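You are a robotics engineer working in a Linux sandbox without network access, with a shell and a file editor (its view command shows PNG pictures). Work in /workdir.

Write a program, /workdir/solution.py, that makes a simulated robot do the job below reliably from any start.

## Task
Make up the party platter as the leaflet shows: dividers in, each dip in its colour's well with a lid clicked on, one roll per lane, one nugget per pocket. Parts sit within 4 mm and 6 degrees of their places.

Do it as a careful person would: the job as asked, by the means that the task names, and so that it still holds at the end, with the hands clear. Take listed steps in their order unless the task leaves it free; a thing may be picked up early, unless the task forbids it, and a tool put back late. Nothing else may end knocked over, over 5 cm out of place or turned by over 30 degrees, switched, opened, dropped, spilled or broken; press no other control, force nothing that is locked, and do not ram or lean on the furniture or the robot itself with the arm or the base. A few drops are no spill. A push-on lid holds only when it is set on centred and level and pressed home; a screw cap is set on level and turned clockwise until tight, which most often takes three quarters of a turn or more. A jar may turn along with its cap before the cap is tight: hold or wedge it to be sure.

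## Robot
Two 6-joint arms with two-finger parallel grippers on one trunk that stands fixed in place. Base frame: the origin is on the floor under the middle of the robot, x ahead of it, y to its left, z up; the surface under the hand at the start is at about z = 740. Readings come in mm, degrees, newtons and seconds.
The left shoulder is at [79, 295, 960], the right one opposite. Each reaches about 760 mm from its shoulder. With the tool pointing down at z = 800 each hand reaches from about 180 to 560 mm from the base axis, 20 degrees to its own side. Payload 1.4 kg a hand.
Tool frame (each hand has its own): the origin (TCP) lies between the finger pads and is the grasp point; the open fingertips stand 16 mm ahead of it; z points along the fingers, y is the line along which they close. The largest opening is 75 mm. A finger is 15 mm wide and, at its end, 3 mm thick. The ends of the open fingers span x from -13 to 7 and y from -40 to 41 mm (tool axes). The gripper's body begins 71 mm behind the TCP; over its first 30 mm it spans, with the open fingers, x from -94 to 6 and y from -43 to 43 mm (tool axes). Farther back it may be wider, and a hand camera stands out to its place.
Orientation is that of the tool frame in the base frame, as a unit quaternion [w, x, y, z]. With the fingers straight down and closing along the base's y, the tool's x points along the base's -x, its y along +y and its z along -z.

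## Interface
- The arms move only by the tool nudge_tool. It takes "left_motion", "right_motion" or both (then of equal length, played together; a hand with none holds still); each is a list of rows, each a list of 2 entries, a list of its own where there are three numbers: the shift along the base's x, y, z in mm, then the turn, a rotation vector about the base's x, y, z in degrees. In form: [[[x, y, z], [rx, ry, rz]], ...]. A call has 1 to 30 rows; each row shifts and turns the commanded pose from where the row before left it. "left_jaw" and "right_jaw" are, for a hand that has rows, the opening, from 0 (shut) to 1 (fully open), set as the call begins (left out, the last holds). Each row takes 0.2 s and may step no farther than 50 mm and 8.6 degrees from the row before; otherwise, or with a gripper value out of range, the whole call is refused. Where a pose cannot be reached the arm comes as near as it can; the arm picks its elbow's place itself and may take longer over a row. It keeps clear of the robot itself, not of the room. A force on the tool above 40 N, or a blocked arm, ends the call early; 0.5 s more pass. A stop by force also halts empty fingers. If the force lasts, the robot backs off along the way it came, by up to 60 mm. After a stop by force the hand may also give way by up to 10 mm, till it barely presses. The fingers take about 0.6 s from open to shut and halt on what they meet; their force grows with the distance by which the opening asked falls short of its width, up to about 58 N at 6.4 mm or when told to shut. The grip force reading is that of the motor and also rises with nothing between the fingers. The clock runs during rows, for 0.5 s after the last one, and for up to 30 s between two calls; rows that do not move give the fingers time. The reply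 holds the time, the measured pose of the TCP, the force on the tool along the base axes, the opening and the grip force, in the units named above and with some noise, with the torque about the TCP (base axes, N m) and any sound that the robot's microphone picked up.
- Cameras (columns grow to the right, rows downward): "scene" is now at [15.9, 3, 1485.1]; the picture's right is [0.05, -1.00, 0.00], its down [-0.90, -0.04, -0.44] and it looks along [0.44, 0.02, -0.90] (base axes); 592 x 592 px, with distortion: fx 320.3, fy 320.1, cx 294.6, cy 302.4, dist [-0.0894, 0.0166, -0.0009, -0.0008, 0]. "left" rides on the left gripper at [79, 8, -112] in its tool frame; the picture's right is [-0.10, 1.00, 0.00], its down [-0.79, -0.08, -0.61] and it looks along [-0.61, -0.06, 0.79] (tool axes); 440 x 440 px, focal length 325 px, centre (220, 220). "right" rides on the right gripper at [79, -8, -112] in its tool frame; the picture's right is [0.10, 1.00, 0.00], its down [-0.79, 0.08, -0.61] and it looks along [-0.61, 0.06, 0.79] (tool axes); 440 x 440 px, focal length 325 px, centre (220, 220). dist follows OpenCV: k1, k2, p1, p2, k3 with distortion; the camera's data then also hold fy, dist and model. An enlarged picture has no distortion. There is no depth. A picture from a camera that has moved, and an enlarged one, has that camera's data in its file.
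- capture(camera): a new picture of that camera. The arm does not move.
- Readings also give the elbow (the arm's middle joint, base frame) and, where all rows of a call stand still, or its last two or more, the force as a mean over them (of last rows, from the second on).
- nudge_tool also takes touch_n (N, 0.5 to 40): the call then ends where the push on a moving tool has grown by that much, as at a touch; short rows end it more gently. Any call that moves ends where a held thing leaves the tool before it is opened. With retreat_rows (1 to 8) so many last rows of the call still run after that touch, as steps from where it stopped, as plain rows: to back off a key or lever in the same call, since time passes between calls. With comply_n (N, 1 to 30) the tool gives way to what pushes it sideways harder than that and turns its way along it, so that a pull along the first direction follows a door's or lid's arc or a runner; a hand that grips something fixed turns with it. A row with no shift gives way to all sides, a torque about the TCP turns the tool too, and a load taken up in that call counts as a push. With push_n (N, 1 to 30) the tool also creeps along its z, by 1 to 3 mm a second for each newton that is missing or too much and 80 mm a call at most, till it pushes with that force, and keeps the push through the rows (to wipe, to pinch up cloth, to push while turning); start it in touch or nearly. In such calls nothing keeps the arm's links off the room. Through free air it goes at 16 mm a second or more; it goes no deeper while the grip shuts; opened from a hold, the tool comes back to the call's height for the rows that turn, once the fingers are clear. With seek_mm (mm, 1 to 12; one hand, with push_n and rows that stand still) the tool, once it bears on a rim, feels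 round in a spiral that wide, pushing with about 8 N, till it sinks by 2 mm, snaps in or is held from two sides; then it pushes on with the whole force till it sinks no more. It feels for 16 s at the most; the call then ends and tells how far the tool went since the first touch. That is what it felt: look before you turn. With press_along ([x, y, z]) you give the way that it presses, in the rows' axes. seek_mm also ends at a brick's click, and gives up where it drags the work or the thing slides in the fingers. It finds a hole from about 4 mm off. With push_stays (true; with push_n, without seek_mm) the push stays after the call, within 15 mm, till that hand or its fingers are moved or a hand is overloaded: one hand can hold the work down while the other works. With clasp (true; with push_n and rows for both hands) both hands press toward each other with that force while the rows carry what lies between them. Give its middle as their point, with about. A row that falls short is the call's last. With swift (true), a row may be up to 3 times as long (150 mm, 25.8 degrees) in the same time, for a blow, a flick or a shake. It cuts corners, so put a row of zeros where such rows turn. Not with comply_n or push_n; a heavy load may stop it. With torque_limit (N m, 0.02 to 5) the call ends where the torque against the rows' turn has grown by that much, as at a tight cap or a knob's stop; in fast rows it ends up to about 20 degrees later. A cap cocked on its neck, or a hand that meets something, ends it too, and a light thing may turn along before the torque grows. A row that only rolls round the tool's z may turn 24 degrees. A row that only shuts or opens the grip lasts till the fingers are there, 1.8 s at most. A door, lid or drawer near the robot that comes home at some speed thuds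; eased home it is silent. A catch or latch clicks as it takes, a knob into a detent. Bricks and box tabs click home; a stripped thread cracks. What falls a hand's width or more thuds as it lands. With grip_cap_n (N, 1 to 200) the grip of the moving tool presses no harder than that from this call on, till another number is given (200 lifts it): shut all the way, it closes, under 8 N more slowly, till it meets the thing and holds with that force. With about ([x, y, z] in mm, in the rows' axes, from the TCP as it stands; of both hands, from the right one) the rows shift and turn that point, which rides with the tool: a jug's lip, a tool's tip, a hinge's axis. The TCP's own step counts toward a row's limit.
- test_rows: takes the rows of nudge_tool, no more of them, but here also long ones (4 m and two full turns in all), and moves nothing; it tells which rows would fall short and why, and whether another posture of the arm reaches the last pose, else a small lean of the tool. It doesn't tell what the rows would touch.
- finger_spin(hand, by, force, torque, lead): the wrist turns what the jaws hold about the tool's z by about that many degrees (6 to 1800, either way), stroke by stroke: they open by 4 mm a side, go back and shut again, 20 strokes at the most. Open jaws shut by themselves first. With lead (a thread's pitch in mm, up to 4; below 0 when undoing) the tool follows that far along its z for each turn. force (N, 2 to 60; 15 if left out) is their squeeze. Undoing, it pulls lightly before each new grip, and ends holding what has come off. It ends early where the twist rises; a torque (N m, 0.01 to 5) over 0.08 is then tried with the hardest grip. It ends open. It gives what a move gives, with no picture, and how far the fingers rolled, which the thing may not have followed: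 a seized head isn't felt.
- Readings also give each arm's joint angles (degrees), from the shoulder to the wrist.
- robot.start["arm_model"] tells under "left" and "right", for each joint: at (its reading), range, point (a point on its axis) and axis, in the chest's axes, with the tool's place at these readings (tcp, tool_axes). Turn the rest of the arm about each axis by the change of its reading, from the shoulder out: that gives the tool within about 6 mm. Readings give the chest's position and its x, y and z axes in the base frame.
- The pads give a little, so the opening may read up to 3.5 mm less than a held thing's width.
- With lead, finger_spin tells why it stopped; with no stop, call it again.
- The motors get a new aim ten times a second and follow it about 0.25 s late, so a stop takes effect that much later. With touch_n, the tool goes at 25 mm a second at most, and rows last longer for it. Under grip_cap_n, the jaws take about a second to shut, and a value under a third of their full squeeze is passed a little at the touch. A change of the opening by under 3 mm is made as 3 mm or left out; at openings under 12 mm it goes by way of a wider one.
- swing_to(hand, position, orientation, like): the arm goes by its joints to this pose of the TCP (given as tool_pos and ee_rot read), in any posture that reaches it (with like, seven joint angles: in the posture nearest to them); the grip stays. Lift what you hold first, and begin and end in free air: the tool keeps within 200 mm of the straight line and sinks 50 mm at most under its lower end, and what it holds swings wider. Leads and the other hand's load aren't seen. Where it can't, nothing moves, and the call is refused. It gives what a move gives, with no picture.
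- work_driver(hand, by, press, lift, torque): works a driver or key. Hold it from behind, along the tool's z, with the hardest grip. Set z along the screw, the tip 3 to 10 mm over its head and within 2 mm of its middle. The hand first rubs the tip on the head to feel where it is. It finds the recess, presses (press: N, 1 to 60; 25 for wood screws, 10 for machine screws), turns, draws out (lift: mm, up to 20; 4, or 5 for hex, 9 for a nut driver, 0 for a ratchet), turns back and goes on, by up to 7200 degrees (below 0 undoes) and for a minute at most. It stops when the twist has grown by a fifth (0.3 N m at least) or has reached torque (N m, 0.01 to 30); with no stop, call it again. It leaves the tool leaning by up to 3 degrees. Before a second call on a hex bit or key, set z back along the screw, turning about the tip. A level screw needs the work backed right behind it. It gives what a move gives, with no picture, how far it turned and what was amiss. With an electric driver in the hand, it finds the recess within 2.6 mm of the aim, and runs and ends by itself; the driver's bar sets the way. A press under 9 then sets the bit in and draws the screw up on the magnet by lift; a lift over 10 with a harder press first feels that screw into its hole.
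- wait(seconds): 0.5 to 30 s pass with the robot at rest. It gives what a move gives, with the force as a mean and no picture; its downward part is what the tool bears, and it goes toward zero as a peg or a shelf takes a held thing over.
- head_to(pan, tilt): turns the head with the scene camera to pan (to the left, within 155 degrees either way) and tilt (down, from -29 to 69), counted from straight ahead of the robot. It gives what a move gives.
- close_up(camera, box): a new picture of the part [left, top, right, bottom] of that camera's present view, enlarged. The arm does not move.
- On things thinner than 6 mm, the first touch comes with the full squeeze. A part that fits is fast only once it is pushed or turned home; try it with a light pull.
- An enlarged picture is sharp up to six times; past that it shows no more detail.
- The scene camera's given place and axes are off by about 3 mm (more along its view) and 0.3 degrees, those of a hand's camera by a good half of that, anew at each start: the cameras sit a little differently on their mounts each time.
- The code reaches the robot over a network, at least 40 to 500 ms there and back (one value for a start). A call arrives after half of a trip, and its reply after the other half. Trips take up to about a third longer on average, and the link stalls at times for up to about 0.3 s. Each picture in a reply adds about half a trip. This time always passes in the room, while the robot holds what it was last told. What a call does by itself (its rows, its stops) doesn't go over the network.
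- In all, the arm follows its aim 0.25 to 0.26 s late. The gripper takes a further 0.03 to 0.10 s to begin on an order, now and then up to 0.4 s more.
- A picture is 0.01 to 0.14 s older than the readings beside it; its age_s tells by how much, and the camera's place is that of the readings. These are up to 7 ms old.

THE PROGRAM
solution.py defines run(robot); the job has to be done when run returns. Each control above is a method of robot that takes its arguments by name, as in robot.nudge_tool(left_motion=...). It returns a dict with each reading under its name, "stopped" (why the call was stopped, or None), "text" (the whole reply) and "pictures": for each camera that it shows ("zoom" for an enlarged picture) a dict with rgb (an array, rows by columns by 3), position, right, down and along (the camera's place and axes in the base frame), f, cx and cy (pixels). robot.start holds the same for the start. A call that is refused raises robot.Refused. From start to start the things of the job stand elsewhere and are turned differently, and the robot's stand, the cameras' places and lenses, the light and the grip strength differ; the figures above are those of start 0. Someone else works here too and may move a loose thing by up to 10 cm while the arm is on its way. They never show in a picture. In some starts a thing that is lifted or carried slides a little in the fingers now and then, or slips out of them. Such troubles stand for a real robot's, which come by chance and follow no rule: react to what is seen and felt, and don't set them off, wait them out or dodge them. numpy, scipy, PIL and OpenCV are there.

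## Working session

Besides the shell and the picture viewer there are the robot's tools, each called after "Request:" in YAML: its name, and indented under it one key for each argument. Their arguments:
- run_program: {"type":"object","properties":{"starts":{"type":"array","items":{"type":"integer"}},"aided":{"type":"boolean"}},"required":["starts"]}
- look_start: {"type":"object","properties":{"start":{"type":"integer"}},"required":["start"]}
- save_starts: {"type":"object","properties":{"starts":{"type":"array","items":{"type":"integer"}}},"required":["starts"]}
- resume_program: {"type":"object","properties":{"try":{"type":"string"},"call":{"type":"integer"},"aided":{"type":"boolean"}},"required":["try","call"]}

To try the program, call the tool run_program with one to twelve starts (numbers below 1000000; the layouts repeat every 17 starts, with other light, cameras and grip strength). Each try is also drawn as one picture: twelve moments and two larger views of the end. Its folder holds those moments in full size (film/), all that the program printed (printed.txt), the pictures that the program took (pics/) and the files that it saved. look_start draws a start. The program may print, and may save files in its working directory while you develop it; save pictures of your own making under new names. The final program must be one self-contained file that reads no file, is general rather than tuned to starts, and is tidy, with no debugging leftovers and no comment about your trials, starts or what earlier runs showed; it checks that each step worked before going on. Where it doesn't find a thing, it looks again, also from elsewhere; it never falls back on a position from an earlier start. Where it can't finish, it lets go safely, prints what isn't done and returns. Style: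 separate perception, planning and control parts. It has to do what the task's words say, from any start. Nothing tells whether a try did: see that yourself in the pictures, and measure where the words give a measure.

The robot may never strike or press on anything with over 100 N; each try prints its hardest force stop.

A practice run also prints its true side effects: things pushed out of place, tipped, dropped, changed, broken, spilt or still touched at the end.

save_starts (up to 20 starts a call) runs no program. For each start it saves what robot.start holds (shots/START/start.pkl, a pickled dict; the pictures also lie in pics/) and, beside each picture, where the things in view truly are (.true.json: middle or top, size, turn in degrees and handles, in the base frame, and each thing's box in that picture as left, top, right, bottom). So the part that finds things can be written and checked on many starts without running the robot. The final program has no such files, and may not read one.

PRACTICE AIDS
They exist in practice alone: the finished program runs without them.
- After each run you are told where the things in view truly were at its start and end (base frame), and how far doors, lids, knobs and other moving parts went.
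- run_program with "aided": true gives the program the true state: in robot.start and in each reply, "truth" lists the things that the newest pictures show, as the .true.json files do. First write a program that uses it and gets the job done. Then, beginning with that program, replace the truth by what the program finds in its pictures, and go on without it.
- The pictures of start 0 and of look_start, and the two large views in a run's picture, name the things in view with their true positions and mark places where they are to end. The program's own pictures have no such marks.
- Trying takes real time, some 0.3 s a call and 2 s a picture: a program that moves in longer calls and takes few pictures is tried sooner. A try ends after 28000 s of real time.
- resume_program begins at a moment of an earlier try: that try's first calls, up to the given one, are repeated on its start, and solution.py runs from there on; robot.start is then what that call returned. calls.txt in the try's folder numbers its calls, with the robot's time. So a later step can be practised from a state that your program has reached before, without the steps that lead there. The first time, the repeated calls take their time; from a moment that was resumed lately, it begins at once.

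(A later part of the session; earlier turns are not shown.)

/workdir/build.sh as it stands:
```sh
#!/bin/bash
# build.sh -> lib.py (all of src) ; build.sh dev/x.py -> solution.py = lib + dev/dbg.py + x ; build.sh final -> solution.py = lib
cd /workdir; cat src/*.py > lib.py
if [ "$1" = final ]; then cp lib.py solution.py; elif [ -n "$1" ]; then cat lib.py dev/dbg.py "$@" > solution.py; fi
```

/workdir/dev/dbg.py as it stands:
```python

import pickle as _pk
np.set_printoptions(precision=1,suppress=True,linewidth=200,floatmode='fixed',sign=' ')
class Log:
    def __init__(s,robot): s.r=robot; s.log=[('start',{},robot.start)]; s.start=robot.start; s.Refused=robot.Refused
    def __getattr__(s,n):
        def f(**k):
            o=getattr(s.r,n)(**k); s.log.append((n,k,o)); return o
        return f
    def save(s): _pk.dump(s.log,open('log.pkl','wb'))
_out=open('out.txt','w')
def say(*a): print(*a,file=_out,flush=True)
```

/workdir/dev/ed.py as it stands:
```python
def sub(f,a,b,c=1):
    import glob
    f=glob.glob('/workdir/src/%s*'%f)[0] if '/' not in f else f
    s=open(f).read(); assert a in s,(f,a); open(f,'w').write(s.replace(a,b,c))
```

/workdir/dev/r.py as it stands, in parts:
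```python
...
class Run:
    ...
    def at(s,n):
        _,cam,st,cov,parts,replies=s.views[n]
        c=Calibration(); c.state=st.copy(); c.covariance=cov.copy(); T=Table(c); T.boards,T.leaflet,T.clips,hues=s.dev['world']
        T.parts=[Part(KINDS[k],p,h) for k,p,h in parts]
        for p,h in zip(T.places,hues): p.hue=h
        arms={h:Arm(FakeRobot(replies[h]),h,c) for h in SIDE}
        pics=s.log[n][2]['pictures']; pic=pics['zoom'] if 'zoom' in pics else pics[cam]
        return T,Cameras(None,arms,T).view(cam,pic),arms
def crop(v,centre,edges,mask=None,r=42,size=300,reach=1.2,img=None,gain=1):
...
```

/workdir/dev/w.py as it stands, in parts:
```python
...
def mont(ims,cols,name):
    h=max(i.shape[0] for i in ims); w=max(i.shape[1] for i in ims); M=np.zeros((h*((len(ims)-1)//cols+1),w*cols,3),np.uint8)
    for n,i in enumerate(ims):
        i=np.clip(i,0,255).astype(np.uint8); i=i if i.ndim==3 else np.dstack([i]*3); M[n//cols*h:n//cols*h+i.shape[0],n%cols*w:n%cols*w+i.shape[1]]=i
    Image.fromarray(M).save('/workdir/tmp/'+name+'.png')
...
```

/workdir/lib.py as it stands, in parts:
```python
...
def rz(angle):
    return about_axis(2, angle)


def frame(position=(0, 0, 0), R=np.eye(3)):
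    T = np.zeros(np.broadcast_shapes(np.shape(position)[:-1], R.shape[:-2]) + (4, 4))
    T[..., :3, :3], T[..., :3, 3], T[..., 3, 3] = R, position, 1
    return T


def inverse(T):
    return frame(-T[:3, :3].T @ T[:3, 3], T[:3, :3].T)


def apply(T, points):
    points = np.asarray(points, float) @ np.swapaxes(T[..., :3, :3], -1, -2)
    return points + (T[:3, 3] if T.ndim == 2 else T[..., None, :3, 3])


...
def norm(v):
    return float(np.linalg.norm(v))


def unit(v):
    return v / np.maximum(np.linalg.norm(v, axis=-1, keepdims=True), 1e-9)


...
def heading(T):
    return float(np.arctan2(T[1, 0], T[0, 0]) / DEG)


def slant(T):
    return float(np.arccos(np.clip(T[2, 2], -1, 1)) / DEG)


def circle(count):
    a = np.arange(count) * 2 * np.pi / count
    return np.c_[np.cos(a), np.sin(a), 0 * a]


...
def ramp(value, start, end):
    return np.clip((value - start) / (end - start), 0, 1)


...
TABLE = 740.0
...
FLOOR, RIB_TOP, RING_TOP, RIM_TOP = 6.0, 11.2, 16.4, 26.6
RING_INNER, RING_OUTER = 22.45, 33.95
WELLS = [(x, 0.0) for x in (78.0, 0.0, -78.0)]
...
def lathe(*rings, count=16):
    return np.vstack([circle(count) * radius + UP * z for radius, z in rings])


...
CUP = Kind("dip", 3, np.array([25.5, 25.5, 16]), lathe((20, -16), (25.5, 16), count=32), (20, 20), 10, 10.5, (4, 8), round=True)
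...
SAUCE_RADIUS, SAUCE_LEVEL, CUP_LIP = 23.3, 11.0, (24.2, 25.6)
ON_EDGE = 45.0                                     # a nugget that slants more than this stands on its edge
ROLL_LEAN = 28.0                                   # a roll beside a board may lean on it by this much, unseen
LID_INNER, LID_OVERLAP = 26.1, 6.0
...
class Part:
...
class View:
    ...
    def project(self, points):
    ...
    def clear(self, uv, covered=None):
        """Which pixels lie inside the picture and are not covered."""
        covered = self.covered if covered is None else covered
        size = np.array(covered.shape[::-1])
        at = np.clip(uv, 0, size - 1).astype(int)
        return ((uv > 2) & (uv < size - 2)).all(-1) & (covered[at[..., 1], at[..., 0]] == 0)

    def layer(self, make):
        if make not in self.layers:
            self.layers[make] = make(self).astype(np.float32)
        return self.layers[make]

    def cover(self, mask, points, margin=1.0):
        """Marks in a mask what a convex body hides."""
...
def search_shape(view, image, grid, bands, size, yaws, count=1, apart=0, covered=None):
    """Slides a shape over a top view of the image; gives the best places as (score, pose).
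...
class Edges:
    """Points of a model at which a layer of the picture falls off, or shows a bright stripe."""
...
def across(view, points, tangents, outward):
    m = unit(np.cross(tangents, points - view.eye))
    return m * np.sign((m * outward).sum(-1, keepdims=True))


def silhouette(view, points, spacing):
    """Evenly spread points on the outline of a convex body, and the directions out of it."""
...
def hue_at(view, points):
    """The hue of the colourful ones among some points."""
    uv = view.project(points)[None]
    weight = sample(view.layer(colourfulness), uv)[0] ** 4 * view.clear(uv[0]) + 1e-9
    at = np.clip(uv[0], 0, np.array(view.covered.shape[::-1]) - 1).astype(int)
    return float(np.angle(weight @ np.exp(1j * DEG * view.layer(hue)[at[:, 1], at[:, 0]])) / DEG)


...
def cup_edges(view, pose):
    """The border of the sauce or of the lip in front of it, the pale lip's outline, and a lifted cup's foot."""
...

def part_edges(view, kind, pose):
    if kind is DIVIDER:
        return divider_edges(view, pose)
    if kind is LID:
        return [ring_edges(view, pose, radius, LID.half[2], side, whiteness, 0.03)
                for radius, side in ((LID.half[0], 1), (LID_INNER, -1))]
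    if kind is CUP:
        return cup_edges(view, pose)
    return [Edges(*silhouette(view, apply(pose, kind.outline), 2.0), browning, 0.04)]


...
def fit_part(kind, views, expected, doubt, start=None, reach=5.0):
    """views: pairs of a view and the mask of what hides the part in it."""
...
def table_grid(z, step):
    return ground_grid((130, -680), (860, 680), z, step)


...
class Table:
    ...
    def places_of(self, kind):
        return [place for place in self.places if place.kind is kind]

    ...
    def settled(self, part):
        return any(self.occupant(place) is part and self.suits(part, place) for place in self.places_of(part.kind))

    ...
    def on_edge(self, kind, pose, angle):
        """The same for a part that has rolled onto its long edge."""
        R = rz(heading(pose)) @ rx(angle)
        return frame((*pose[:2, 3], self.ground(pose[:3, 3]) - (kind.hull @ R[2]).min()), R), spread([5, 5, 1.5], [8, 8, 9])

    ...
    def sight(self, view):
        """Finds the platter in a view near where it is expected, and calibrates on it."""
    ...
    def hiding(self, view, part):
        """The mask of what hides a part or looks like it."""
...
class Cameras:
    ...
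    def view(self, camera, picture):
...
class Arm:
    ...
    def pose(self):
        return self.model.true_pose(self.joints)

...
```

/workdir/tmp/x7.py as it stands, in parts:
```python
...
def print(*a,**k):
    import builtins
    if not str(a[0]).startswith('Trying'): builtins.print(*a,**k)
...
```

```bash
cd /workdir && cat src/70_room* src/80_arm*; ls runs/039_start155 runs/039_start155/pics | head -20
```

```text
# ======================================================================================
# Planning: where a hand fits
# ======================================================================================

CARRY_HEIGHT = TABLE + 60      # above everything that lies on the table
HALF_TABLE = 640.0             # the hands stay within this much to either side of the middle between the boards


def finger_points(shut, opened):
    """Points on both fingers, from the pads at one opening to the backs at a wider one."""
    points = []
    for z in (16, 13, 9, 4, -2, -9, -17, -26, -38, -52, -66):
        back = np.interp(z, (-70, -25, 2, 14, 16), (-70, -42, -16, -7, -4))
        front = np.interp(z, (11, 16), (8, 5))
        thickness = np.interp(z, (-66, -53, -30, -5, 11, 16), (24, 22, 13, 4.6, 3, 2))
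        xs = np.linspace(back, front, 5)
        points += [(x, side * y, z) for x in xs for side in (-1, 1) for y in (shut / 2 + 1, opened / 2 + thickness)]
    return np.array(points)


CAMERA_POINTS = np.vstack([lathe((15, -21), (26, -5), (24, 12)), [(0, 0, -26)]])[:, ::-1] * [-1, 1, 1] + [86, 0, -129]
BODY_POINTS = np.vstack([surface((-98, -52, -104), (10, 52, -68), 14), CAMERA_POINTS,
                         lathe((38, -125), (55, -150), (75, -175), (70, -220)) - [WRIST_TO_TCP[0], 0, 0]])


def hand_points(shut, opened):
    return np.vstack([finger_points(shut, opened), BODY_POINTS])


def guarded_points(gap):
    """The edges of the boxes around a hand that the robot keeps clear of its own body."""
    boxes = [((-9, 7), gap / 2 + 3.3, (-20, 16)), ((-52, 6.5), gap / 2 + 13.8, (-51, -22)),
             ((-85, 6), gap / 2 + 24, (-68, -51)), ((-94, 6), 43, (-101, -71))]
    edges = [combinations(xs, (-y, y), np.linspace(*zs, 7)).T for xs, y, zs in boxes]
    return np.vstack(edges + [CAMERA_POINTS])


def strain(model, tools, gap):
    """How awkward some tool poses are for an arm; infinite where it cannot take them."""
    q = model.rough_joints(tools)
    slack = np.nan_to_num(np.minimum(q - JOINT_LOW, JOINT_HIGH - q), nan=-1)
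    stretch = 6 * ramp(np.nan_to_num(q[..., 2]), 62, JOINT_LOW[2]) ** 2
    cost = np.where(slack.min(-1) > 0, (ramp(slack, 14, 0) ** 2).sum(-1) + stretch, np.inf)
    near = np.isfinite(cost) & (tools[..., 0, 3] < PLATE_HIGH[0] + 200)
    points = apply(forward(model.hand, q[near]), guarded_points(gap))
    from_plate = np.linalg.norm(np.maximum(np.maximum(PLATE_LOW - points, points - PLATE_HIGH), 0), axis=-1)
    from_arm = np.linalg.norm((points - shoulder(model.hand))[..., :2], axis=-1) - 62
    room = np.minimum(from_plate, from_arm).min(-1, initial=np.inf)
    cost[near] += np.where(room > 7.5, ramp(room, 20, 7.5) ** 2, np.inf)
    return cost


class Room:
    """A map of how high things reach, in cells of one mm."""
    LOW, HIGH = np.array([60, -760]), np.array([1000, 760])

    def __init__(self, table, without=None):
        self.cells = np.full(self.HIGH - self.LOW, TABLE, np.float32)
        self.widened = {}
        for board in table.boards:
            self.add(apply(board, box((*-BOARD_HALF, 0), (*BOARD_HALF, BOARD))))
        middle = np.mean([board[1, 3] for board in table.boards])
        for side in (-1, 1):
            self.fence(middle + side * HALF_TABLE, side)
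        for clip in table.clips:
            self.add(apply(clip, CLIP_RAIL))
        self.add_relief(table.platter, block([*PLATTER_HALF, 0]), platter_relief)
        self.add_relief(table.leaflet, LEAFLET, lambda points: np.interp(points[..., 0], *LEAFLET[:3, ::2].T, 0, 0)
                        * (abs(points[..., 1]) < LEAFLET[:, 1].max()))
        for part in table.parts:
            if part is not without:
                self.add(part.corners)

    def window(self, points):
        low, high = (np.clip(v[:2], self.LOW, self.HIGH).astype(int) for v in (points.min(0) - 2, points.max(0) + 3))
        (a, b), (c, d) = low - self.LOW, high - self.LOW
        return self.cells[a:c, b:d], low, high

    def add(self, corners):
        cells, low, _ = self.window(corners)
        if cells.size:
            body = np.zeros(cells.shape, np.float32)
            outline = cv2.convexHull((corners[:, 1::-1] - low[::-1]).astype(np.float32))[:, 0]
            fill(body, outline, float(corners[:, 2].max()))
            np.maximum(cells, body, out=cells)

    def fence(self, y, side):
        """Bars everything to one side of a line."""
        self.cells[:, (np.arange(self.LOW[1], self.HIGH[1]) - y) * side > 0] = 2 * TABLE

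    def add_relief(self, pose, corners, relief):
        cells, low, high = self.window(apply(pose, corners))
        points = apply(inverse(pose), ground_grid(low + 0.5, high, TABLE, 1))
        np.maximum(cells, TABLE + relief(points).astype(np.float32), out=cells)

    def height(self, points, margin):
        """The highest thing within a margin of each point."""
        if margin not in self.widened:
            disc = cv2.getStructuringElement(cv2.MORPH_ELLIPSE if margin < 6 else cv2.MORPH_RECT, (2 * margin + 1,) * 2)
            self.widened[margin] = cv2.dilate(self.cells, disc)
        at = (np.clip(points[..., :2], self.LOW, self.HIGH - 1) - self.LOW).astype(int)
        return self.widened[margin][at[..., 0], at[..., 1]]

    def clearance(self, poses, points, margin):
        """How far a body stays above everything, at each of some poses."""
        points = apply(poses, points)
        return (points[..., 2] - self.height(points, margin)).min(-1)


def way_out(tool):
    """The line along which open fingers come and go: upward, clear of the plate, and along their pads."""
    closing = tool[..., :3, 1]
    wish = UP + [0.6, 0, 0] * ramp(apply(tool, [[0, 0, FINGER_TIP]])[..., 0] - PLATE_HIGH[0], 45, 20)
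    return unit(wish - closing * (closing * wish).sum(-1, keepdims=True))


def hovering(tool, foot):
    """The pose on the way out at which a part's foot has risen to the carrying height."""
    way = way_out(tool)
    return shifted(tool, way * np.maximum(CARRY_HEIGHT - foot, 30) / way[..., 2:])


def route(model, room, start, end, points, gap):
    """Joint angles that lead from one posture to another with the hand's points in free air."""
    ends = model.rough_pose(np.array([start, end]))
    count = int(max(norm(difference(*ends)[:3]) / 22, abs(end - start).max() / 5)) + 3
    t = np.linspace(0, 1, count)[:, None]
    direct = model.rough_pose(start + (end - start) * t)
    lowest = apply(direct, points)[..., 2].min(1, keepdims=True)
    floor, bulge = min(lowest[0, 0], lowest[-1, 0]), np.minimum(1.4 * np.sin(np.pi * t), 1)
    inward = (shoulder(model.hand) + [290, 0, 0] - direct[:, :3, 3]) * [1, 1, 0]
    for rise, pull in ((0, 0), (0, 0.15), (35, 0), (35, 0.3), (90, 0), (90, 0.4), (90, 0.8), (160, 0.8)):
        tools = shifted(direct, UP * np.maximum(floor + rise * bulge - lowest, 0) + pull * bulge * inward)
        if np.isfinite(strain(model, tools[1:-1], gap)).all():
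            clearance = room.clearance(tools, points, 12)
            if clearance.min() >= min(6, clearance[0], clearance[-1]):
                return model.rough_joints(tools)[1:]
    return None


def lookout(model, room, target, yaw, tilt=0.0, distance=280.0):
    """A tool pose, as near to the wish as may be, from which the hand's camera sees a point past the fingers."""
    turn, nod, lean, farther = combinations(range(-60, 61, 10), range(-40, 31, 10), (-20, 0, 20), (-0.25, 0, 0.25, 0.5))
    R = pointing(yaw + turn, tilt + nod, lean)
    ahead = model.mount[:3, 3] + np.outer(distance * (1 + farther), model.mount[:3, :3] @ [0, -0.17, 1])
    tools = frame(target - (R @ ahead[..., None])[..., 0], R)
    cost = (turn / 30) ** 2 + (nod / 25) ** 2 + (lean / 20) ** 2 + (farther / 0.25) ** 2 + 2 * strain(model, tools, FULL_GAP)
    points = hand_points(FULL_GAP, FULL_GAP)
    cost[(room.clearance(tools, points, 25) < 20) | (apply(tools, points)[..., 2].min(1) < CARRY_HEIGHT)] = np.inf
    return tools[cost.argmin()] if np.isfinite(cost.min()) else None


# ======================================================================================
# Control: one arm
# ======================================================================================

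class Setback(Exception):
    """A step did not go as planned; the job looks again and tries anew."""


class Arm:
    """Moves one arm to true poses, making up for its errors and for the friction in its joints."""
    STILL = [[0.0, 0.0, 0.0], [0.0, 0.0, 0.0]]
    FRICTION = np.array([0.1, 0.3, 0.1, 0.14, 0.15, 0.14])     # how far a joint's aim leads it while it turns
    CHANCE = np.array([0.3, 0.2, 0.55, 0.55, 0.3, 0.3])        # the share of a joint's miss that will not recur
    JAMMED = 4.0

    def __init__(self, robot, hand, calibration):
        self.robot, self.hand, self.calibration = robot, hand, calibration
        self.reply, self.lead, self.heard = robot.start, np.zeros(6), ""

    @property
    def model(self):
        return self.calibration.arm(self.hand)

    @property
    def joints(self):
        """The joints' readings, refined by that of the tool's position, which is finer."""
        q = np.delete(self.reply[self.hand + "_joint angles"], 2)
        tool, *nudged = forward(self.hand, q + np.vstack([np.zeros(6), np.eye(6) / 10]))[:, :3, 3]
        J = (nudged - tool).T * 10
        return q + J.T @ np.linalg.solve(J @ J.T + 2 * np.eye(3), self.reply[self.hand + "_tool_pos"] - tool)

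    @property
    def pose(self):
        return self.model.true_pose(self.joints)

    @property
    def gap(self):
        return float(self.reply[self.hand + "_finger_gap"])

    @property
    def grips(self):
        return self.gap > 1.2

    @property
    def clicked(self):
        return "snap" in self.heard or "click" in self.heard

    def call(self, rows, **options):
        try:
            self.reply = self.robot.nudge_tool(**{self.hand + "_motion": rows}, **options)
        except self.robot.Refused as refusal:
            raise Setback(f"a move of the {self.hand} arm was refused: {refusal}") from refusal
        self.heard += str(self.reply.get("heard") or "")

    def send(self, rows, gap=None, **options):
        if gap is not None:
            options[self.hand + "_jaw"] = float(np.clip(gap / FULL_GAP, 0, 1))
        for first in range(0, len(rows), 30):
            self.call(rows[first:first + 30], **options)
            if self.reply["stopped"] or "out of reach" in self.reply["text"]:
                self.lead = np.zeros(6)
                raise Setback(f"the {self.hand} arm was stopped: {self.reply['stopped'] or 'out of reach'}")

    def follow(self, path, speed, gap=None, rest=2):
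        """Takes the arm through a list of joint angles, at most `speed` mm in a row, and lets it come to rest."""
        if np.isnan(path).any():
            raise Setback(f"the {self.hand} arm does not reach")
        q, lead = self.joints, self.lead
        aims = [q + lead]
        for target in path:
            lead = lead + ramp(abs(target - q), 0.03, 0.15) * (self.FRICTION * np.sign(target - q) - lead)
            aims += [q + lead] * (len(aims) == 1 and len(path) > 1) + [target + lead]
            q = target
        poses = [forward(self.hand, aims[0])]
        for a, b in zip(aims, aims[1:]):
            shift, turn = np.linalg.norm(difference(forward(self.hand, b), poses[-1]).reshape(2, 3), axis=1)
            count = int(max(shift, turn * 3, turn * speed / 7, abs(b - a)[2] * 7) / speed) + 1
            poses += list(forward(self.hand, np.linspace(a, b, count + 1)[1:]))
        rows = [difference(b, a).reshape(2, 3).tolist() for a, b in zip(poses, poses[1:])]
        self.send(rows + [self.STILL] * rest, gap)
        self.lead = lead + self.CHANCE * np.clip(q - self.joints, -1.5, 1.5)

    def line_to(self, goal):
        """The joint angles along a straight line to a pose."""
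        model, here = self.model, self.pose
        way = difference(goal, here)
        count = int(max(norm(way[:3]) / 6, norm(way[3:]) / 2)) + 1
        return np.array([model.joints(changed(here, way * k / count)) for k in range(1, count + 1)])

    def glide(self, goal, speed=7.0, rest=2):
        self.follow(self.line_to(goal), speed, rest=rest)

    def above(self, goal, way=UP):
        return float((self.pose - goal)[:3, 3] @ way)

    def back_off(self, goal, rest=2):
        """Rises to a pose, even if the command has sunk far beyond what the tool was pressing on."""
        for _ in range(5):
            self.glide(goal, rest=rest)
            if self.above(goal) > -8:
                return
        raise Setback(f"the {self.hand} hand does not come free")

    def come_down(self, goal, way, entry, points, tolerance):
        """Comes down on a pose in stages, each of which makes up for the miss of the one before.

        It passes the height `entry` only once some points of the tool are in line within a tolerance,
        and it stops where the tool is held up. Tells whether it got there.
        """
        for height in (15, 9, 5.5, 3.5, 3, 2.5, 2.5, 2.5, 2.5):
            self.glide(shifted(goal, way * (entry + height)), 7 if height > 10 else 3)
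            off = np.cross(apply(self.pose, points) - apply(goal, points), way)
            if height < 4 and np.linalg.norm(off, axis=1).max() < tolerance:
                break
        for height in np.linspace(entry, 0, int(entry / 7) + 3)[1:]:
            for _ in range(2):
                self.glide(shifted(goal, way * height), 3)
                if self.above(goal, way) < height + (self.JAMMED if height else 1.5):
                    break
            if self.above(goal, way) > height + self.JAMMED:
                return False
        return True

    def set_gap(self, gap):
        self.send([self.STILL] * 6, gap)

    def trim_gap(self, gap):
        """Sets the opening closely; a small change goes by way of a narrower one."""
        if 0.7 < abs(self.gap - gap) < JAW_STEP + 0.5:
            self.set_gap(gap - 2.5 * JAW_STEP)
        if abs(self.gap - gap) > 0.7:
            self.set_gap(gap)

    def shut(self, force):
        self.send([self.STILL] * 9, 0, grip_cap_n=force)

    def push_down(self, force, **options):
        self.call([self.STILL] * 10, push_n=force, press_along=[0, 0, -1], **options)
        self.lead = np.zeros(6)

    def feel_in(self):
        """Feels round for the opening on whose rim the load stands."""
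        self.push_down(9, seek_mm=3.5)


runs/039_start155:
calls.txt
dev.pkl
film
film.png
log.pkl
out.txt
pics
printed.txt
solution.py

runs/039_start155/pics:
000_left.json
000_left.png
000_right.json
000_right.png
000_scene.json
000_scene.png
004_scene.json
004_scene.png
```

```bash
cd /workdir && grep -n "" runs/039_start155/out.txt | sed -n 20,110p | cut -c1-200
```

```text
20:#120 t252 MOVE r dip(197,-185)->(428,32) c0.3 y0 t0 l0 a0 g51/66/60
21:#124 look right [ 197.5 -185.4  763.7] True
22:  seen #125 [-1.6  3.3  0.9  1.0  0.7  0.0] (65, 72) 
23:  down #133 8 miss [ 1.7 -0.1  9.1 -0.6  0.2  0.1] JAM
24:#133 SETBACK the fingers do not get down beside the dip (65, 72)
25:  gone #138 [('dip', array([ 195.9, -182.2,  764.6]))]
26:#138 survey [2, 3, 3, 6, 6]
27:#138 t290 MOVE r dip(216,-207)->(428,32) c0.5 y0 t0 l0 a0 g51/66/60
28:  seen #140 [-2.2  2.1 -0.2  1.3 -0.8 -0.1] (76, 83) 
29:  down #148 8 miss [-1.0 -1.0 -1.2  0.0  0.3  0.1] 
30:  shut 49.7 7.1
31:  held #153 [-0.8 -0.1  0.5  0.4 -0.2  0.2] ('dip', 110, 113) platter (136, 141) 
32:  down #160 7 miss [-0.1 -0.4  0.0  0.0  0.2 -0.0] 
33:  put #163 (96, 107) [-1.1  0.7  0.7] [ 1.5  1.2] 
34:#163 t345 MOVE r dip(510,-230)->(350,33) c0.2 y120 t-5 l0 a0 g50/65/59
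35:  seen #166 [ 5.3 -2.6  2.7 -1.8 -8.7  0.3] (91, 93) 
36:  down #175 9 miss [-0.1 -0.5 -0.7 -0.0 -0.0  0.0] 
37:  shut 49.7 12.1
38:#178 SETBACK the right arm was stopped: stopped in row 8 (right hand): the held thing left the tool; the commanded pose is now the measured one (91, 93)
39:  held #180 [  2.1  10.8   0.4  11.4   5.9   0.4] ('dip', 35, 84) platter (135, 137) 
40:#185 survey [2, 2, 3, 6, 6]
41:#187 look right [ 195.0 -211.7  755.0] True
42:#189 look right [ 195.0 -351.7  755.0] True
43:#191 look right [ 640.0 -211.7  755.0] True
44:#193 look right [ 640.0 -351.7  755.0] True
45:#196 look left [ 420.0  416.3  755.0] True
46:#199 look right [ 420.0 -211.7  755.0] True
47:#202 look left [ 420.0  276.3  755.0] True
48:#205 look right [ 420.0 -351.7  755.0] True
49:#207 look right [ 195.0   33.1  755.0] True
50:#209 look right [ 400.0   33.1  755.0] True
51:#209 t469 MOVE r dip(336,-189)->(272,33) c0.0 y90 t0 l0 a0 g51/66/60
52:  seen #211 [-1.6  0.3  0.9  0.0 -1.6 -0.2] (119, 119) ERR [-0.1 -0.6  0.5] yaw 0 tilt 0
53:  down #219 8 miss [-0.8 -0.3 -1.0 -0.2  0.3  0.1] 
54:  shut 49.7 11.7
55:  held #223 [ 0.5 -0.4 -1.1  0.3  0.7  0.1] ('dip', 124, 126) platter (172, 174) ERR [ 1.1 -1.8  0.1] yaw 0 tilt 1
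56:  down #230 7 miss [ 0.1 -1.2  0.1 -0.4 -0.0  0.1] 
57:  put #233 (119, 119) [-0.8 -1.0  1.1] [ 1.7  0.8] ERR [ 1.2 -2.0  1.1] yaw 0 tilt 0
58:#233 SETBACK no dip is found that can be put in (119, 119)
59:#238 survey [2, 2, 3, 6, 6]
60:#240 look right [ 195.0 -211.7  755.0] True
61:#242 look right [ 195.0 -351.7  755.0] True
62:#244 look right [ 640.0 -211.7  755.0] True
63:#246 look right [ 640.0 -351.7  755.0] True
64:#249 look left [ 420.0  416.3  755.0] True
65:#252 look right [ 420.0 -211.7  755.0] True
66:#255 look left [ 420.0  276.3  755.0] True
67:#258 look right [ 420.0 -351.7  755.0] True
68:#260 look right [ 195.0   33.1  755.0] True
69:#260 t584 MOVE l dip(327,39)->(351,33) c0.4 y60 t5 l0 a0 g50/65/59
70:#265 SETBACK the dip is not where it was (19, 67)
71:#270 survey [2, 2, 3, 6, 6]
72:#272 look right [ 195.0 -211.7  755.0] True
73:#274 look right [ 195.0 -351.7  755.0] True
74:#276 look right [ 640.0 -211.7  755.0] True
75:#278 look right [ 640.0 -351.7  755.0] True
76:#281 look left [ 420.0  416.3  755.0] True
77:#284 look right [ 420.0 -211.7  755.0] True
78:#287 look left [ 420.0  276.3  755.0] True
79:#290 look right [ 420.0 -351.7  755.0] True
80:#292 look right [ 195.0   33.2  755.0] True
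81:#292 t684 MOVE r dip(318,40)->(350,33) c0.5 y30 t0 l0 a0 g50/65/59
82:  seen #294 [-2.8 11.9  1.3 -4.0 -7.3  0.2] (20, 62) 
83:#294 t673 MOVE l dip(315,52)->(350,33) c1.2 y-120 t-5 l0 a0 g50/59/59
84:#298 SETBACK the dip is not where it was (9, 53)
85:#302 survey [2, 2, 3, 6, 6]
86:#304 look right [ 195.0 -211.7  755.0] True
87:#306 look right [ 195.0 -351.7  755.0] True
88:#308 look right [ 640.0 -211.7  755.0] True
89:#310 look right [ 640.0 -351.7  755.0] True
90:#313 look left [ 420.0  416.3  755.0] True
91:#316 look right [ 420.0 -211.7  755.0] True
92:#319 look left [ 420.0  276.3  755.0] True
93:#322 look right [ 420.0 -351.7  755.0] True
94:#324 look right [ 195.0   33.2  755.0] True
95:#324 t766 MOVE l dip(327,40)->(350,33) c0.1 y60 t0 l0 a0 g50/65/59
96:#328 SETBACK the dip is not where it was (11, 72)
97:#332 survey [2, 2, 3, 6, 6]
98:#334 look right [ 195.0 -211.7  755.0] True
99:#336 look right [ 195.0 -351.7  755.0] True
100:#338 look right [ 640.0 -211.7  755.0] True
101:#340 look right [ 640.0 -351.7  755.0] True
102:#343 look left [ 420.0  416.3  755.0] True
103:#346 look right [ 420.0 -211.7  755.0] True
104:#349 look left [ 420.0  276.3  755.0] True
105:#352 look right [ 420.0 -351.7  755.0] True
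106:#354 look right [ 195.0   33.2  755.0] True
107:#354 t854 MOVE l dip(320,36)->(350,33) c0.6 y30 t-5 l0 a0 g50/65/59
108:#359 SETBACK the dip is not where it was (18, 81)
109:#363 survey [2, 2, 3, 6, 6]
110:#365 look right [ 195.0 -211.7  755.0] True
```

```bash
cd /workdir/dev && cat > t1.py <<'E'
from r import *
R=Run('039_start155'); ims=[]
print(sorted(R.views)[:200])
c=np.array([505,-40,763.])
for n in sorted(R.views):
    if n<178: continue
    T,v,arms=R.at(n)
    u=v.project(c)
    if v.clear(u[None])[0] and len(ims)<15:
        ims.append(crop(v,c,[],None,60,300)); cv2.putText(ims[-1],'%d %s'%(n,v.camera),(5,20),0,.6,(255,255,0),2)
mont(ims,5,'a')
E
python3 t1.py
```

```text
[3, 4, 6, 8, 11, 13, 15, 17, 19, 22, 24, 26, 27, 28, 29, 30, 31, 32, 34, 48, 49, 50, 59, 60, 61, 78, 79, 80, 83, 97, 98, 99, 111, 112, 113, 118, 119, 120, 122, 124, 136, 137, 138, 140, 153, 163, 166, 180, 183, 184, 185, 187, 189, 191, 193, 196, 199, 202, 205, 207, 209, 211, 223, 233, 236, 237, 238, 240, 242, 244, 246, 249, 252, 255, 258, 260, 265, 268, 269, 270, 272, 274, 276, 278, 281, 284, 287, 290, 292, 294, 298, 300, 301, 302, 304, 306, 308, 310, 313, 316, 319, 322, 324, 328, 330, 331, 332, 334, 336, 338, 340, 343, 346, 349, 352, 354, 359, 361, 362, 363, 365, 367, 369, 371, 374, 377, 380, 383, 385, 387, 392, 407, 408, 409, 412, 415, 416, 417, 419, 421, 423, 425, 428, 431, 434, 437, 439, 441, 443, 458, 459, 460, 462, 464, 466, 468, 471, 474, 477, 480, 482, 487, 502, 503, 504, 506, 508, 510, 512, 515, 518, 521, 524, 526, 528, 531, 532, 533, 535, 537, 539, 541, 544, 547, 550, 553, 555, 557, 560, 561, 562, 563, 564, 565, 567, 580, 590, 607, 609, 610]
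```

View /workdir/tmp/a.png

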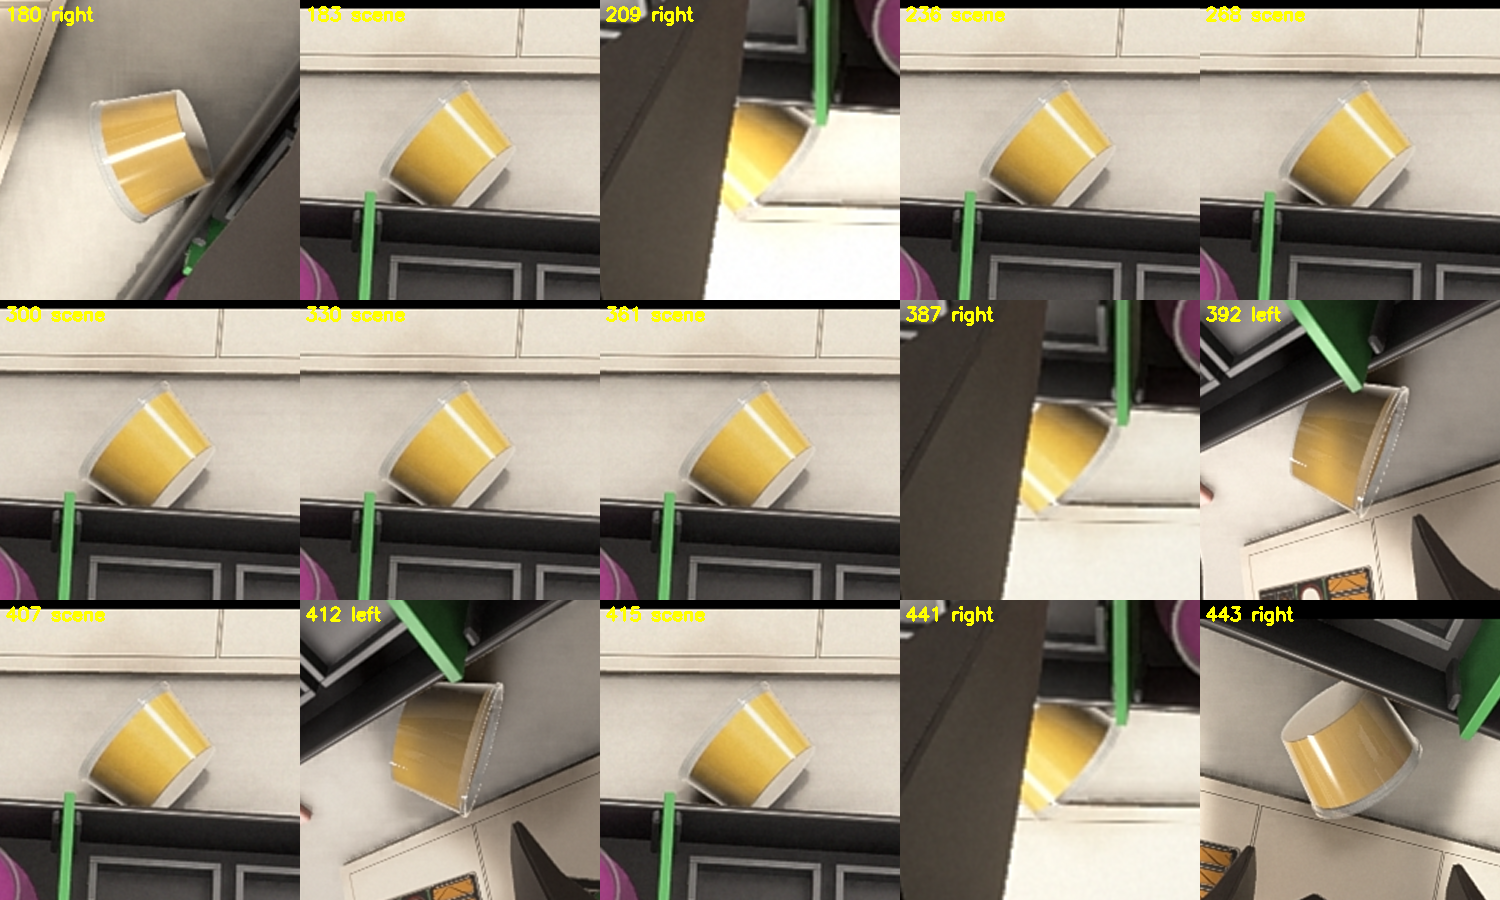

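```bash
cd /workdir && cp -r src tmp/src_039 && cat src/10_geometry.py | sed -n 1,137p; grep -n "def colourfulness" -A8 src/*.py; grep -n "def pointing" -A12 src/20_robot.py; cat dev/ed.py dev/w.py dev/x10.py
```

```text
"""Makes up the party platter: dividers, dips, lids, rolls and nuggets, in the leaflet's order.

Lengths are in mm and angles in degrees. A pose is a 4 x 4 matrix; a small change of a pose is six
numbers, a shift and a rotation vector along the base's axes, about the pose's own origin. Most
functions of a pose also take a stack of poses.
"""
import copy
import itertools
from contextlib import suppress
from dataclasses import dataclass, replace

import cv2
import numpy as np
from scipy.optimize import linprog

# ======================================================================================
# Geometry
# ======================================================================================

UP = np.array([0.0, 0.0, 1.0])
DEG = np.pi / 180


def rot(vector):
    return cv2.Rodrigues(np.asarray(vector, float) * DEG)[0]


def rotvec(R):
    return cv2.Rodrigues(np.ascontiguousarray(R))[0].ravel() / DEG


def about_axis(axis, angle):
    angle = np.asarray(angle, float) * DEG
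    i, j = (axis + 1) % 3, (axis + 2) % 3
    R = np.zeros(angle.shape + (3, 3))
    R[..., axis, axis] = 1
    R[..., i, i] = R[..., j, j] = np.cos(angle)
    R[..., j, i], R[..., i, j] = np.sin(angle), -np.sin(angle)
    return R


def rx(angle):
    return about_axis(0, angle)


def ry(angle):
    return about_axis(1, angle)


def rz(angle):
    return about_axis(2, angle)


def frame(position=(0, 0, 0), R=np.eye(3)):
    T = np.zeros(np.broadcast_shapes(np.shape(position)[:-1], R.shape[:-2]) + (4, 4))
    T[..., :3, :3], T[..., :3, 3], T[..., 3, 3] = R, position, 1
    return T


def inverse(T):
    return frame(-T[:3, :3].T @ T[:3, 3], T[:3, :3].T)


def apply(T, points):
    points = np.asarray(points, float) @ np.swapaxes(T[..., :3, :3], -1, -2)
    return points + (T[:3, 3] if T.ndim == 2 else T[..., None, :3, 3])


def shifted(T, shift):
    return frame(T[..., :3, 3] + shift, T[..., :3, :3])


def changed(T, change):
    return frame(T[:3, 3] + change[:3], rot(change[3:]) @ T[:3, :3])


def difference(A, B):
    """The change that takes pose B to pose A."""
    return np.r_[A[:3, 3] - B[:3, 3], rotvec(A[:3, :3] @ B[:3, :3].T)]


def lever(arm):
    """Turns a change about one point into the same change about a point `arm` farther on."""
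    A = np.eye(6)
    A[:3, 3:] = np.cross(np.eye(3), arm).T * DEG
    return A


def norm(v):
    return float(np.linalg.norm(v))


def unit(v):
    return v / np.maximum(np.linalg.norm(v, axis=-1, keepdims=True), 1e-9)


def wrap(angle, period=360.0):
    return (angle + period / 2) % period - period / 2


def heading(T):
    return float(np.arctan2(T[1, 0], T[0, 0]) / DEG)


def slant(T):
    return float(np.arccos(np.clip(T[2, 2], -1, 1)) / DEG)


def circle(count):
    a = np.arange(count) * 2 * np.pi / count
    return np.c_[np.cos(a), np.sin(a), 0 * a]


def box(low, high):
    return np.array(list(itertools.product(*zip(low, high))), float)


def block(half):
    return box(-np.asarray(half), half)


def combinations(*choices):
    """Every way to take one of each list, as one array for each list."""
    return np.array(list(itertools.product(*choices)), float).T


def surface(low, high, step):
    """Points on the faces of a box."""
    axes = [np.linspace(a, b, int((b - a) / step) + 2) for a, b in zip(low, high)]
    points = combinations(*axes).T
    return points[((points == low) | (points == high)).any(1)]


def ramp(value, start, end):
    return np.clip((value - start) / (end - start), 0, 1)


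src/50_platter.py:14:def colourfulness(view):
src/50_platter.py-15-    rgb = smooth(view.rgb, 0.8)
src/50_platter.py-16-    return (rgb.max(2) - rgb.min(2)) / (rgb.max(2) + 25)
src/50_platter.py-17-
src/50_platter.py-18-
src/50_platter.py-19-def platter_lines():
src/50_platter.py-20-    """Points and outward directions of the rings, the rim, the low walls and the ends of the lanes' ribs."""
src/50_platter.py-21-    ring = circle(36)
src/50_platter.py-22-    rings = [(np.r_[well, RING_TOP] + ring * radius, ring * side)
26:def pointing(yaw=0.0, tilt=0.0, lean=0.0):
27-    """Fingers down, tilted away from the camera's side and leaning along the closing line."""
28-    return rz(yaw) @ rx(lean) @ ry(180 - tilt)
29-
30-
31-def camera_mount(hand):
32-    s = -SIDE[hand]
33-    axes = np.array([[-0.0975 * s, 0.9952, 0], [-0.7872, -0.077 * s, -0.6119], [-0.609, -0.0598 * s, 0.7909]])
34-    return frame([79, 7.7 * s, -112.5], rot(rotvec(axes.T)))
35-
36-
37-def chain(hand, q):
38-    """The joints' origins from the shoulder to the wrist, and the tool's pose."""
def sub(f,a,b,c=1):
    import glob
    f=glob.glob('/workdir/src/%s*'%f)[0] if '/' not in f else f
    s=open(f).read(); assert a in s,(f,a); open(f,'w').write(s.replace(a,b,c))
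import sys; sys.path[:0]=['dev','.']
from lib import *; import pickle,time
from PIL import Image
np.set_printoptions(precision=1,suppress=True,linewidth=200,floatmode='fixed',sign=' ')
KINDS={k.name:k for k,_ in LEAFLET_STEPS}
def world(k):
    st,boards,leaflet,parts,hues=pickle.load(open('/workdir/tmp/W.pkl','rb'))[k]
    c=Calibration(); c.state=st.copy(); T=Table(c); T.boards,T.leaflet=boards,leaflet
    T.parts=[Part(KINDS[n],p,h) for n,p,h in parts]
    for p,h in zip(T.places,hues): p.hue=h
    return T
def plan_view(T,s=0.45,label=''):
    im=np.full((int(720*s),int(1200*s),3),235,np.uint8)
    def px(P): P=np.asarray(P); return np.c_[(600-P[:,1])*s,(820-P[:,0])*s].astype(np.float32)
    def poly(P,c,f=True):
        h=cv2.convexHull(px(P)).round().astype(np.int32)
        cv2.fillPoly(im,[h],c) if f else cv2.polylines(im,[h],True,c,1)
    for b in T.boards: poly(apply(b,block([*BOARD_HALF,0])),(215,200,190))
    poly(apply(T.leaflet,LEAFLET),(255,255,255)); poly(box(PLATE_LOW,PLATE_HIGH),(90,90,90))
    poly(apply(T.platter,block([*PLATTER_HALF,0])),(40,40,40))
    for pl in T.places: poly(apply(T.goal(pl),pl.kind.hull),(120,120,120),False)
    for p in T.parts: poly(p.corners,{'divider':(0,140,0),'dip':(200,0,80),'lid':(90,160,255),'roll':(200,130,30),'nugget':(150,80,0)}[p.kind.name])
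    cv2.putText(im,label,(5,20),0,0.7,(0,0,0),2)
    return im
def mont(ims,cols,name):
    h=max(i.shape[0] for i in ims); w=max(i.shape[1] for i in ims); M=np.zeros((h*((len(ims)-1)//cols+1),w*cols,3),np.uint8)
    for n,i in enumerate(ims):
        i=np.clip(i,0,255).astype(np.uint8); i=i if i.ndim==3 else np.dstack([i]*3); M[n//cols*h:n//cols*h+i.shape[0],n%cols*w:n%cols*w+i.shape[1]]=i
    Image.fromarray(M).save('/workdir/tmp/'+name+'.png')
if __name__=='__main__':
    mont([plan_view(world(k),0.4,str(k)) for k in range(17)],4,'worlds')
def from_quaternion(q):
    v = np.asarray(q[1:], float)
    return rot(unit(v) * 2 * np.arctan2(norm(v), q[0]) / DEG)
def run(robot):
    robot=_S['log']=Log(robot)
    try:
        job=Job(robot); job.get_ready(); T=job.table; H=job.hands
        def tr(tag):
            L=_S['log'].log; t=next((o['truth'] for _,_,o in L[::-1] if isinstance(o,dict) and o.get('truth') and any('roll' in x['name'] for x in o['truth'])),[])
            say(tag,[(x['centre'],x['yaw'],x['tilt']) for x in t if 'roll' in x['name'] and x['centre'][2]<757])
        spots=sorted([p.centre.copy() for p in T.parts_of(ROLL) if T.board_beside(ROLL,p.pose)],key=lambda c:-c[0]); tr('TRUTH')
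        for spot,place in zip(spots[:1],T.places_of(ROLL)[1::2]):
            for _ in range(5):
                if job.seated(place): break
                try:
                    p=min(T.parts_of(ROLL),key=lambda p:norm(p.centre-spot)); others=[q for q in T.parts_of(ROLL) if q is not p]
                    suits=T.suits; T.suits=lambda part,pl: suits(part,pl) and (part not in others or pl is not place)
                    try: m=Planner(T).fill(place)
                    finally: del T.suits
                    if not m: say('no move'); break
                    if H.approach(m,.2) and Planner(T).still_possible(m):
                        job.carry_out(m); spot=m.goal[:3,3]
                        if not m.width: job.cameras.close_up(spot+block([80,80,0])); tr('TRUTH')
                except Setback as e: job.recover(e)
        H.leave()
    except Exception: say(_tb.format_exc())
    finally:
        robot.save(); _pk.dump({'lag':_S['lag'],'views':_S.get('views'),'world':(T.boards,T.leaflet,T.clips,[p.hue for p in T.places])},open('dev.pkl','wb'))
```

```bash
cd /workdir && python3 - <<'E'
import sys; sys.path[:0]=['dev']
from ed import *
sub('30','''ON_EDGE = 45.0                                     # a nugget that slants more than this stands on its edge
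''','''SAUCE_FOOT = 19.3, -15.0
ON_EDGE = 45.0                                     # a part that slants more than this lies on its edge or its side
CUP_ON_SIDE = 80.0                                 # the slant of a cup that has fallen over
''')
sub('55','''def part_edges(view, kind, pose):
''','''def cup_side_edges(view, pose):
    """The outline of the sauce behind the clear wall. The bottom is pale, so only the near half of the foot counts."""
    points, outward = silhouette(view, apply(pose, lathe(SAUCE_FOOT, (SAUCE_RADIUS, SAUCE_LEVEL), count=32)), 2.0)
    high = apply(inverse(pose), points)[:, 2] > SAUCE_FOOT[1] + 2
    ring = circle(60) @ pose[:3, :3].T
    foot = pose[:3, 3] + ring * SAUCE_FOOT[0] + pose[:3, 2] * SAUCE_FOOT[1]
    near = (ring * unit(view.eye - foot)).sum(1) > 0.2
    downward = across(view, foot, np.cross(pose[:3, 2], ring), -pose[:3, 2])
    return [Edges(np.vstack([points[high], foot[near]]), np.vstack([outward[high], downward[near]]), colourfulness, 0.04)]


def part_edges(view, kind, pose):
''')
sub('55','''        return cup_edges(view, pose)
''','''        side_on = slant(pose) > ON_EDGE or unit(view.eye - pose[:3, 3]) @ pose[:3, 2] < 0.3
        return cup_side_edges(view, pose) if side_on else cup_edges(view, pose)
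''')
E
./build.sh; cd dev; cat > t1.py <<'E'
from r import *
R=Run('039_start155'); ims=[]
c=np.array([505,-40,763.])
for n in (180,183,236,392,412,443,458,563):
    T,v,arms=R.at(n); T.sight(v)
    T.parts=[p for p in T.parts if not(p.kind is CUP and not T.settled(p))]
    mask=v.covered.copy()
    for o in T.parts: v.cover(mask,o.corners,1.5)
    for well in WELLS: v.cover(mask, apply(T.platter, circle(16) * RING_OUTER + (*well, RING_TOP)))
    def bands(points):
        r=np.linalg.norm(points,axis=-1); return r<15,(r>30)&(r<36)
    found=search_shape(v,ramp(v.layer(colourfulness),.25,.45),table_grid(TABLE+23,2),bands,36,[0],4,40,mask)
    print(n,[(round(s,2),p[:2,3]) for s,p in found])
    part=Part(CUP,found[0][1]); res=[]
    m=[(v,T.hiding(v,part))]
    for h in range(0,360,30):
        f=fit_part(CUP,m,*T.on_edge(CUP,frame(part.centre,rz(h)),80),reach=9)
        f=fit_part(CUP,m,*T.on_edge(CUP,f.pose,80),f.pose,4.5); res.append(f)
    print('  ',[(f.matched,f.visible) for f in res]); f=max(res,key=lambda f:f.matched)
    print('  ',f.pose[:3,3],round(heading(f.pose)),round(slant(f.pose)),hue_at(v,apply(f.pose,lathe((8,0),(14,0)))),[round(p.hue) for p in T.places_of(CUP)])
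    ims.append(crop(v,f.pose[:3,3],part_edges(v,CUP,f.pose),m[0][1],50,350)); cv2.putText(ims[-1],'%d %s'%(n,v.camera),(5,20),0,.6,(255,255,0),2)
mont(ims,4,'a')
E
python3 t1.py
```

```text
180 [(0.83, array([500.0, -36.0])), (0.18, array([ 360.0, -176.0])), (0.16, array([ 402.0, -178.0])), (0.08, array([ 438.0, -160.0]))]
   [(27, 75), (37, 74), (27, 75), (17, 74), (59, 74), (59, 75), (59, 75), (24, 73), (23, 73), (22, 74), (41, 72), (45, 72)]
   [504.6 -40.0 761.4] 140 77 39.41659927368164 [-37, 49, 7]
183 [(0.97, array([502.0, -38.0])), (0.1, array([ 388.0,   26.0])), (0.06, array([ 320.0,   12.0])), (0.04, array([ 236.0,   14.0]))]
   [(25, 74), (36, 73), (19, 67), (19, 74), (52, 73), (47, 73), (55, 73), (36, 75), (37, 75), (32, 75), (49, 74), (35, 73)]
   [506.2 -38.2 761.9] 146 67 42.58452606201172 [-37, 49, 7]
236 [(0.97, array([502.0, -38.0])), (0.09, array([ 388.0,   26.0])), (0.06, array([ 310.0,   40.0])), (0.04, array([ 232.0,   28.0]))]
   [(20, 74), (37, 74), (18, 67), (18, 74), (50, 73), (49, 73), (59, 73), (35, 75), (35, 75), (31, 75), (49, 74), (33, 73)]
   [506.6 -38.5 761.9] 144 67 42.68889236450195 [-37, 49, 7]
392 [(0.94, array([506.0, -52.0])), (0.36, array([ 570.0, -556.0])), (0.31, array([ 604.0, -660.0])), (0.25, array([ 592.0, -620.0]))]
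   [(20, 61), (5, 56), (16, 62), (17, 73), (35, 59), (51, 61), (50, 61), (16, 73), (21, 66), (38, 61), (36, 59), (38, 63)]
   [502.7 -39.3 761.7] 141 79 37.60368728637695 [-37, 49, 7]
412 [(0.92, array([506.0, -52.0])), (0.36, array([ 570.0, -562.0])), (0.28, array([ 598.0, -662.0])), (0.22, array([ 584.0, -606.0]))]
   [(23, 73), (22, 74), (8, 66), (9, 64), (38, 63), (58, 64), (59, 64), (17, 70), (20, 69), (39, 69), (36, 61), (38, 68)]
   [503.6 -40.4 760.6] 142 78 36.316009521484375 [-37, 49, 7]
443 [(0.83, array([514.0, -42.0])), (0.01, array([ 510.0, -146.0])), (0.01, array([ 466.0,   16.0])), (0.0, array([ 494.0,   98.0]))]
   [(33, 75), (16, 75), (25, 58), (21, 45), (47, 71), (50, 74), (27, 62), (27, 64), (42, 77), (36, 78), (24, 60), (47, 74)]
   [505.2 -41.0 762.0] 142 74 37.14900588989258 [-37, 49, 7]
458 [(0.97, array([502.0, -40.0])), (0.1, array([ 388.0,   26.0])), (0.08, array([ 308.0,   26.0])), (0.03, array([ 236.0,   12.0]))]
   [(19, 74), (29, 74), (20, 72), (21, 73), (50, 73), (38, 74), (48, 73), (36, 75), (35, 76), (34, 75), (51, 74), (36, 73)]
   [502.7 -43.3 762.3] -36 105 42.352237701416016 [-37, 49, 7]
563 [(0.97, array([502.0, -40.0])), (0.09, array([ 388.0,   26.0])), (0.08, array([ 310.0,   40.0])), (0.04, array([ 236.0,   12.0]))]
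   [(18, 74), (34, 73), (17, 70), (16, 75), (36, 74), (52, 75), (58, 73), (35, 75), (37, 76), (35, 75), (49, 73), (33, 73)]
   [506.5 -40.2 761.8] 143 68 42.510860443115234 [-37, 49, 7]
```

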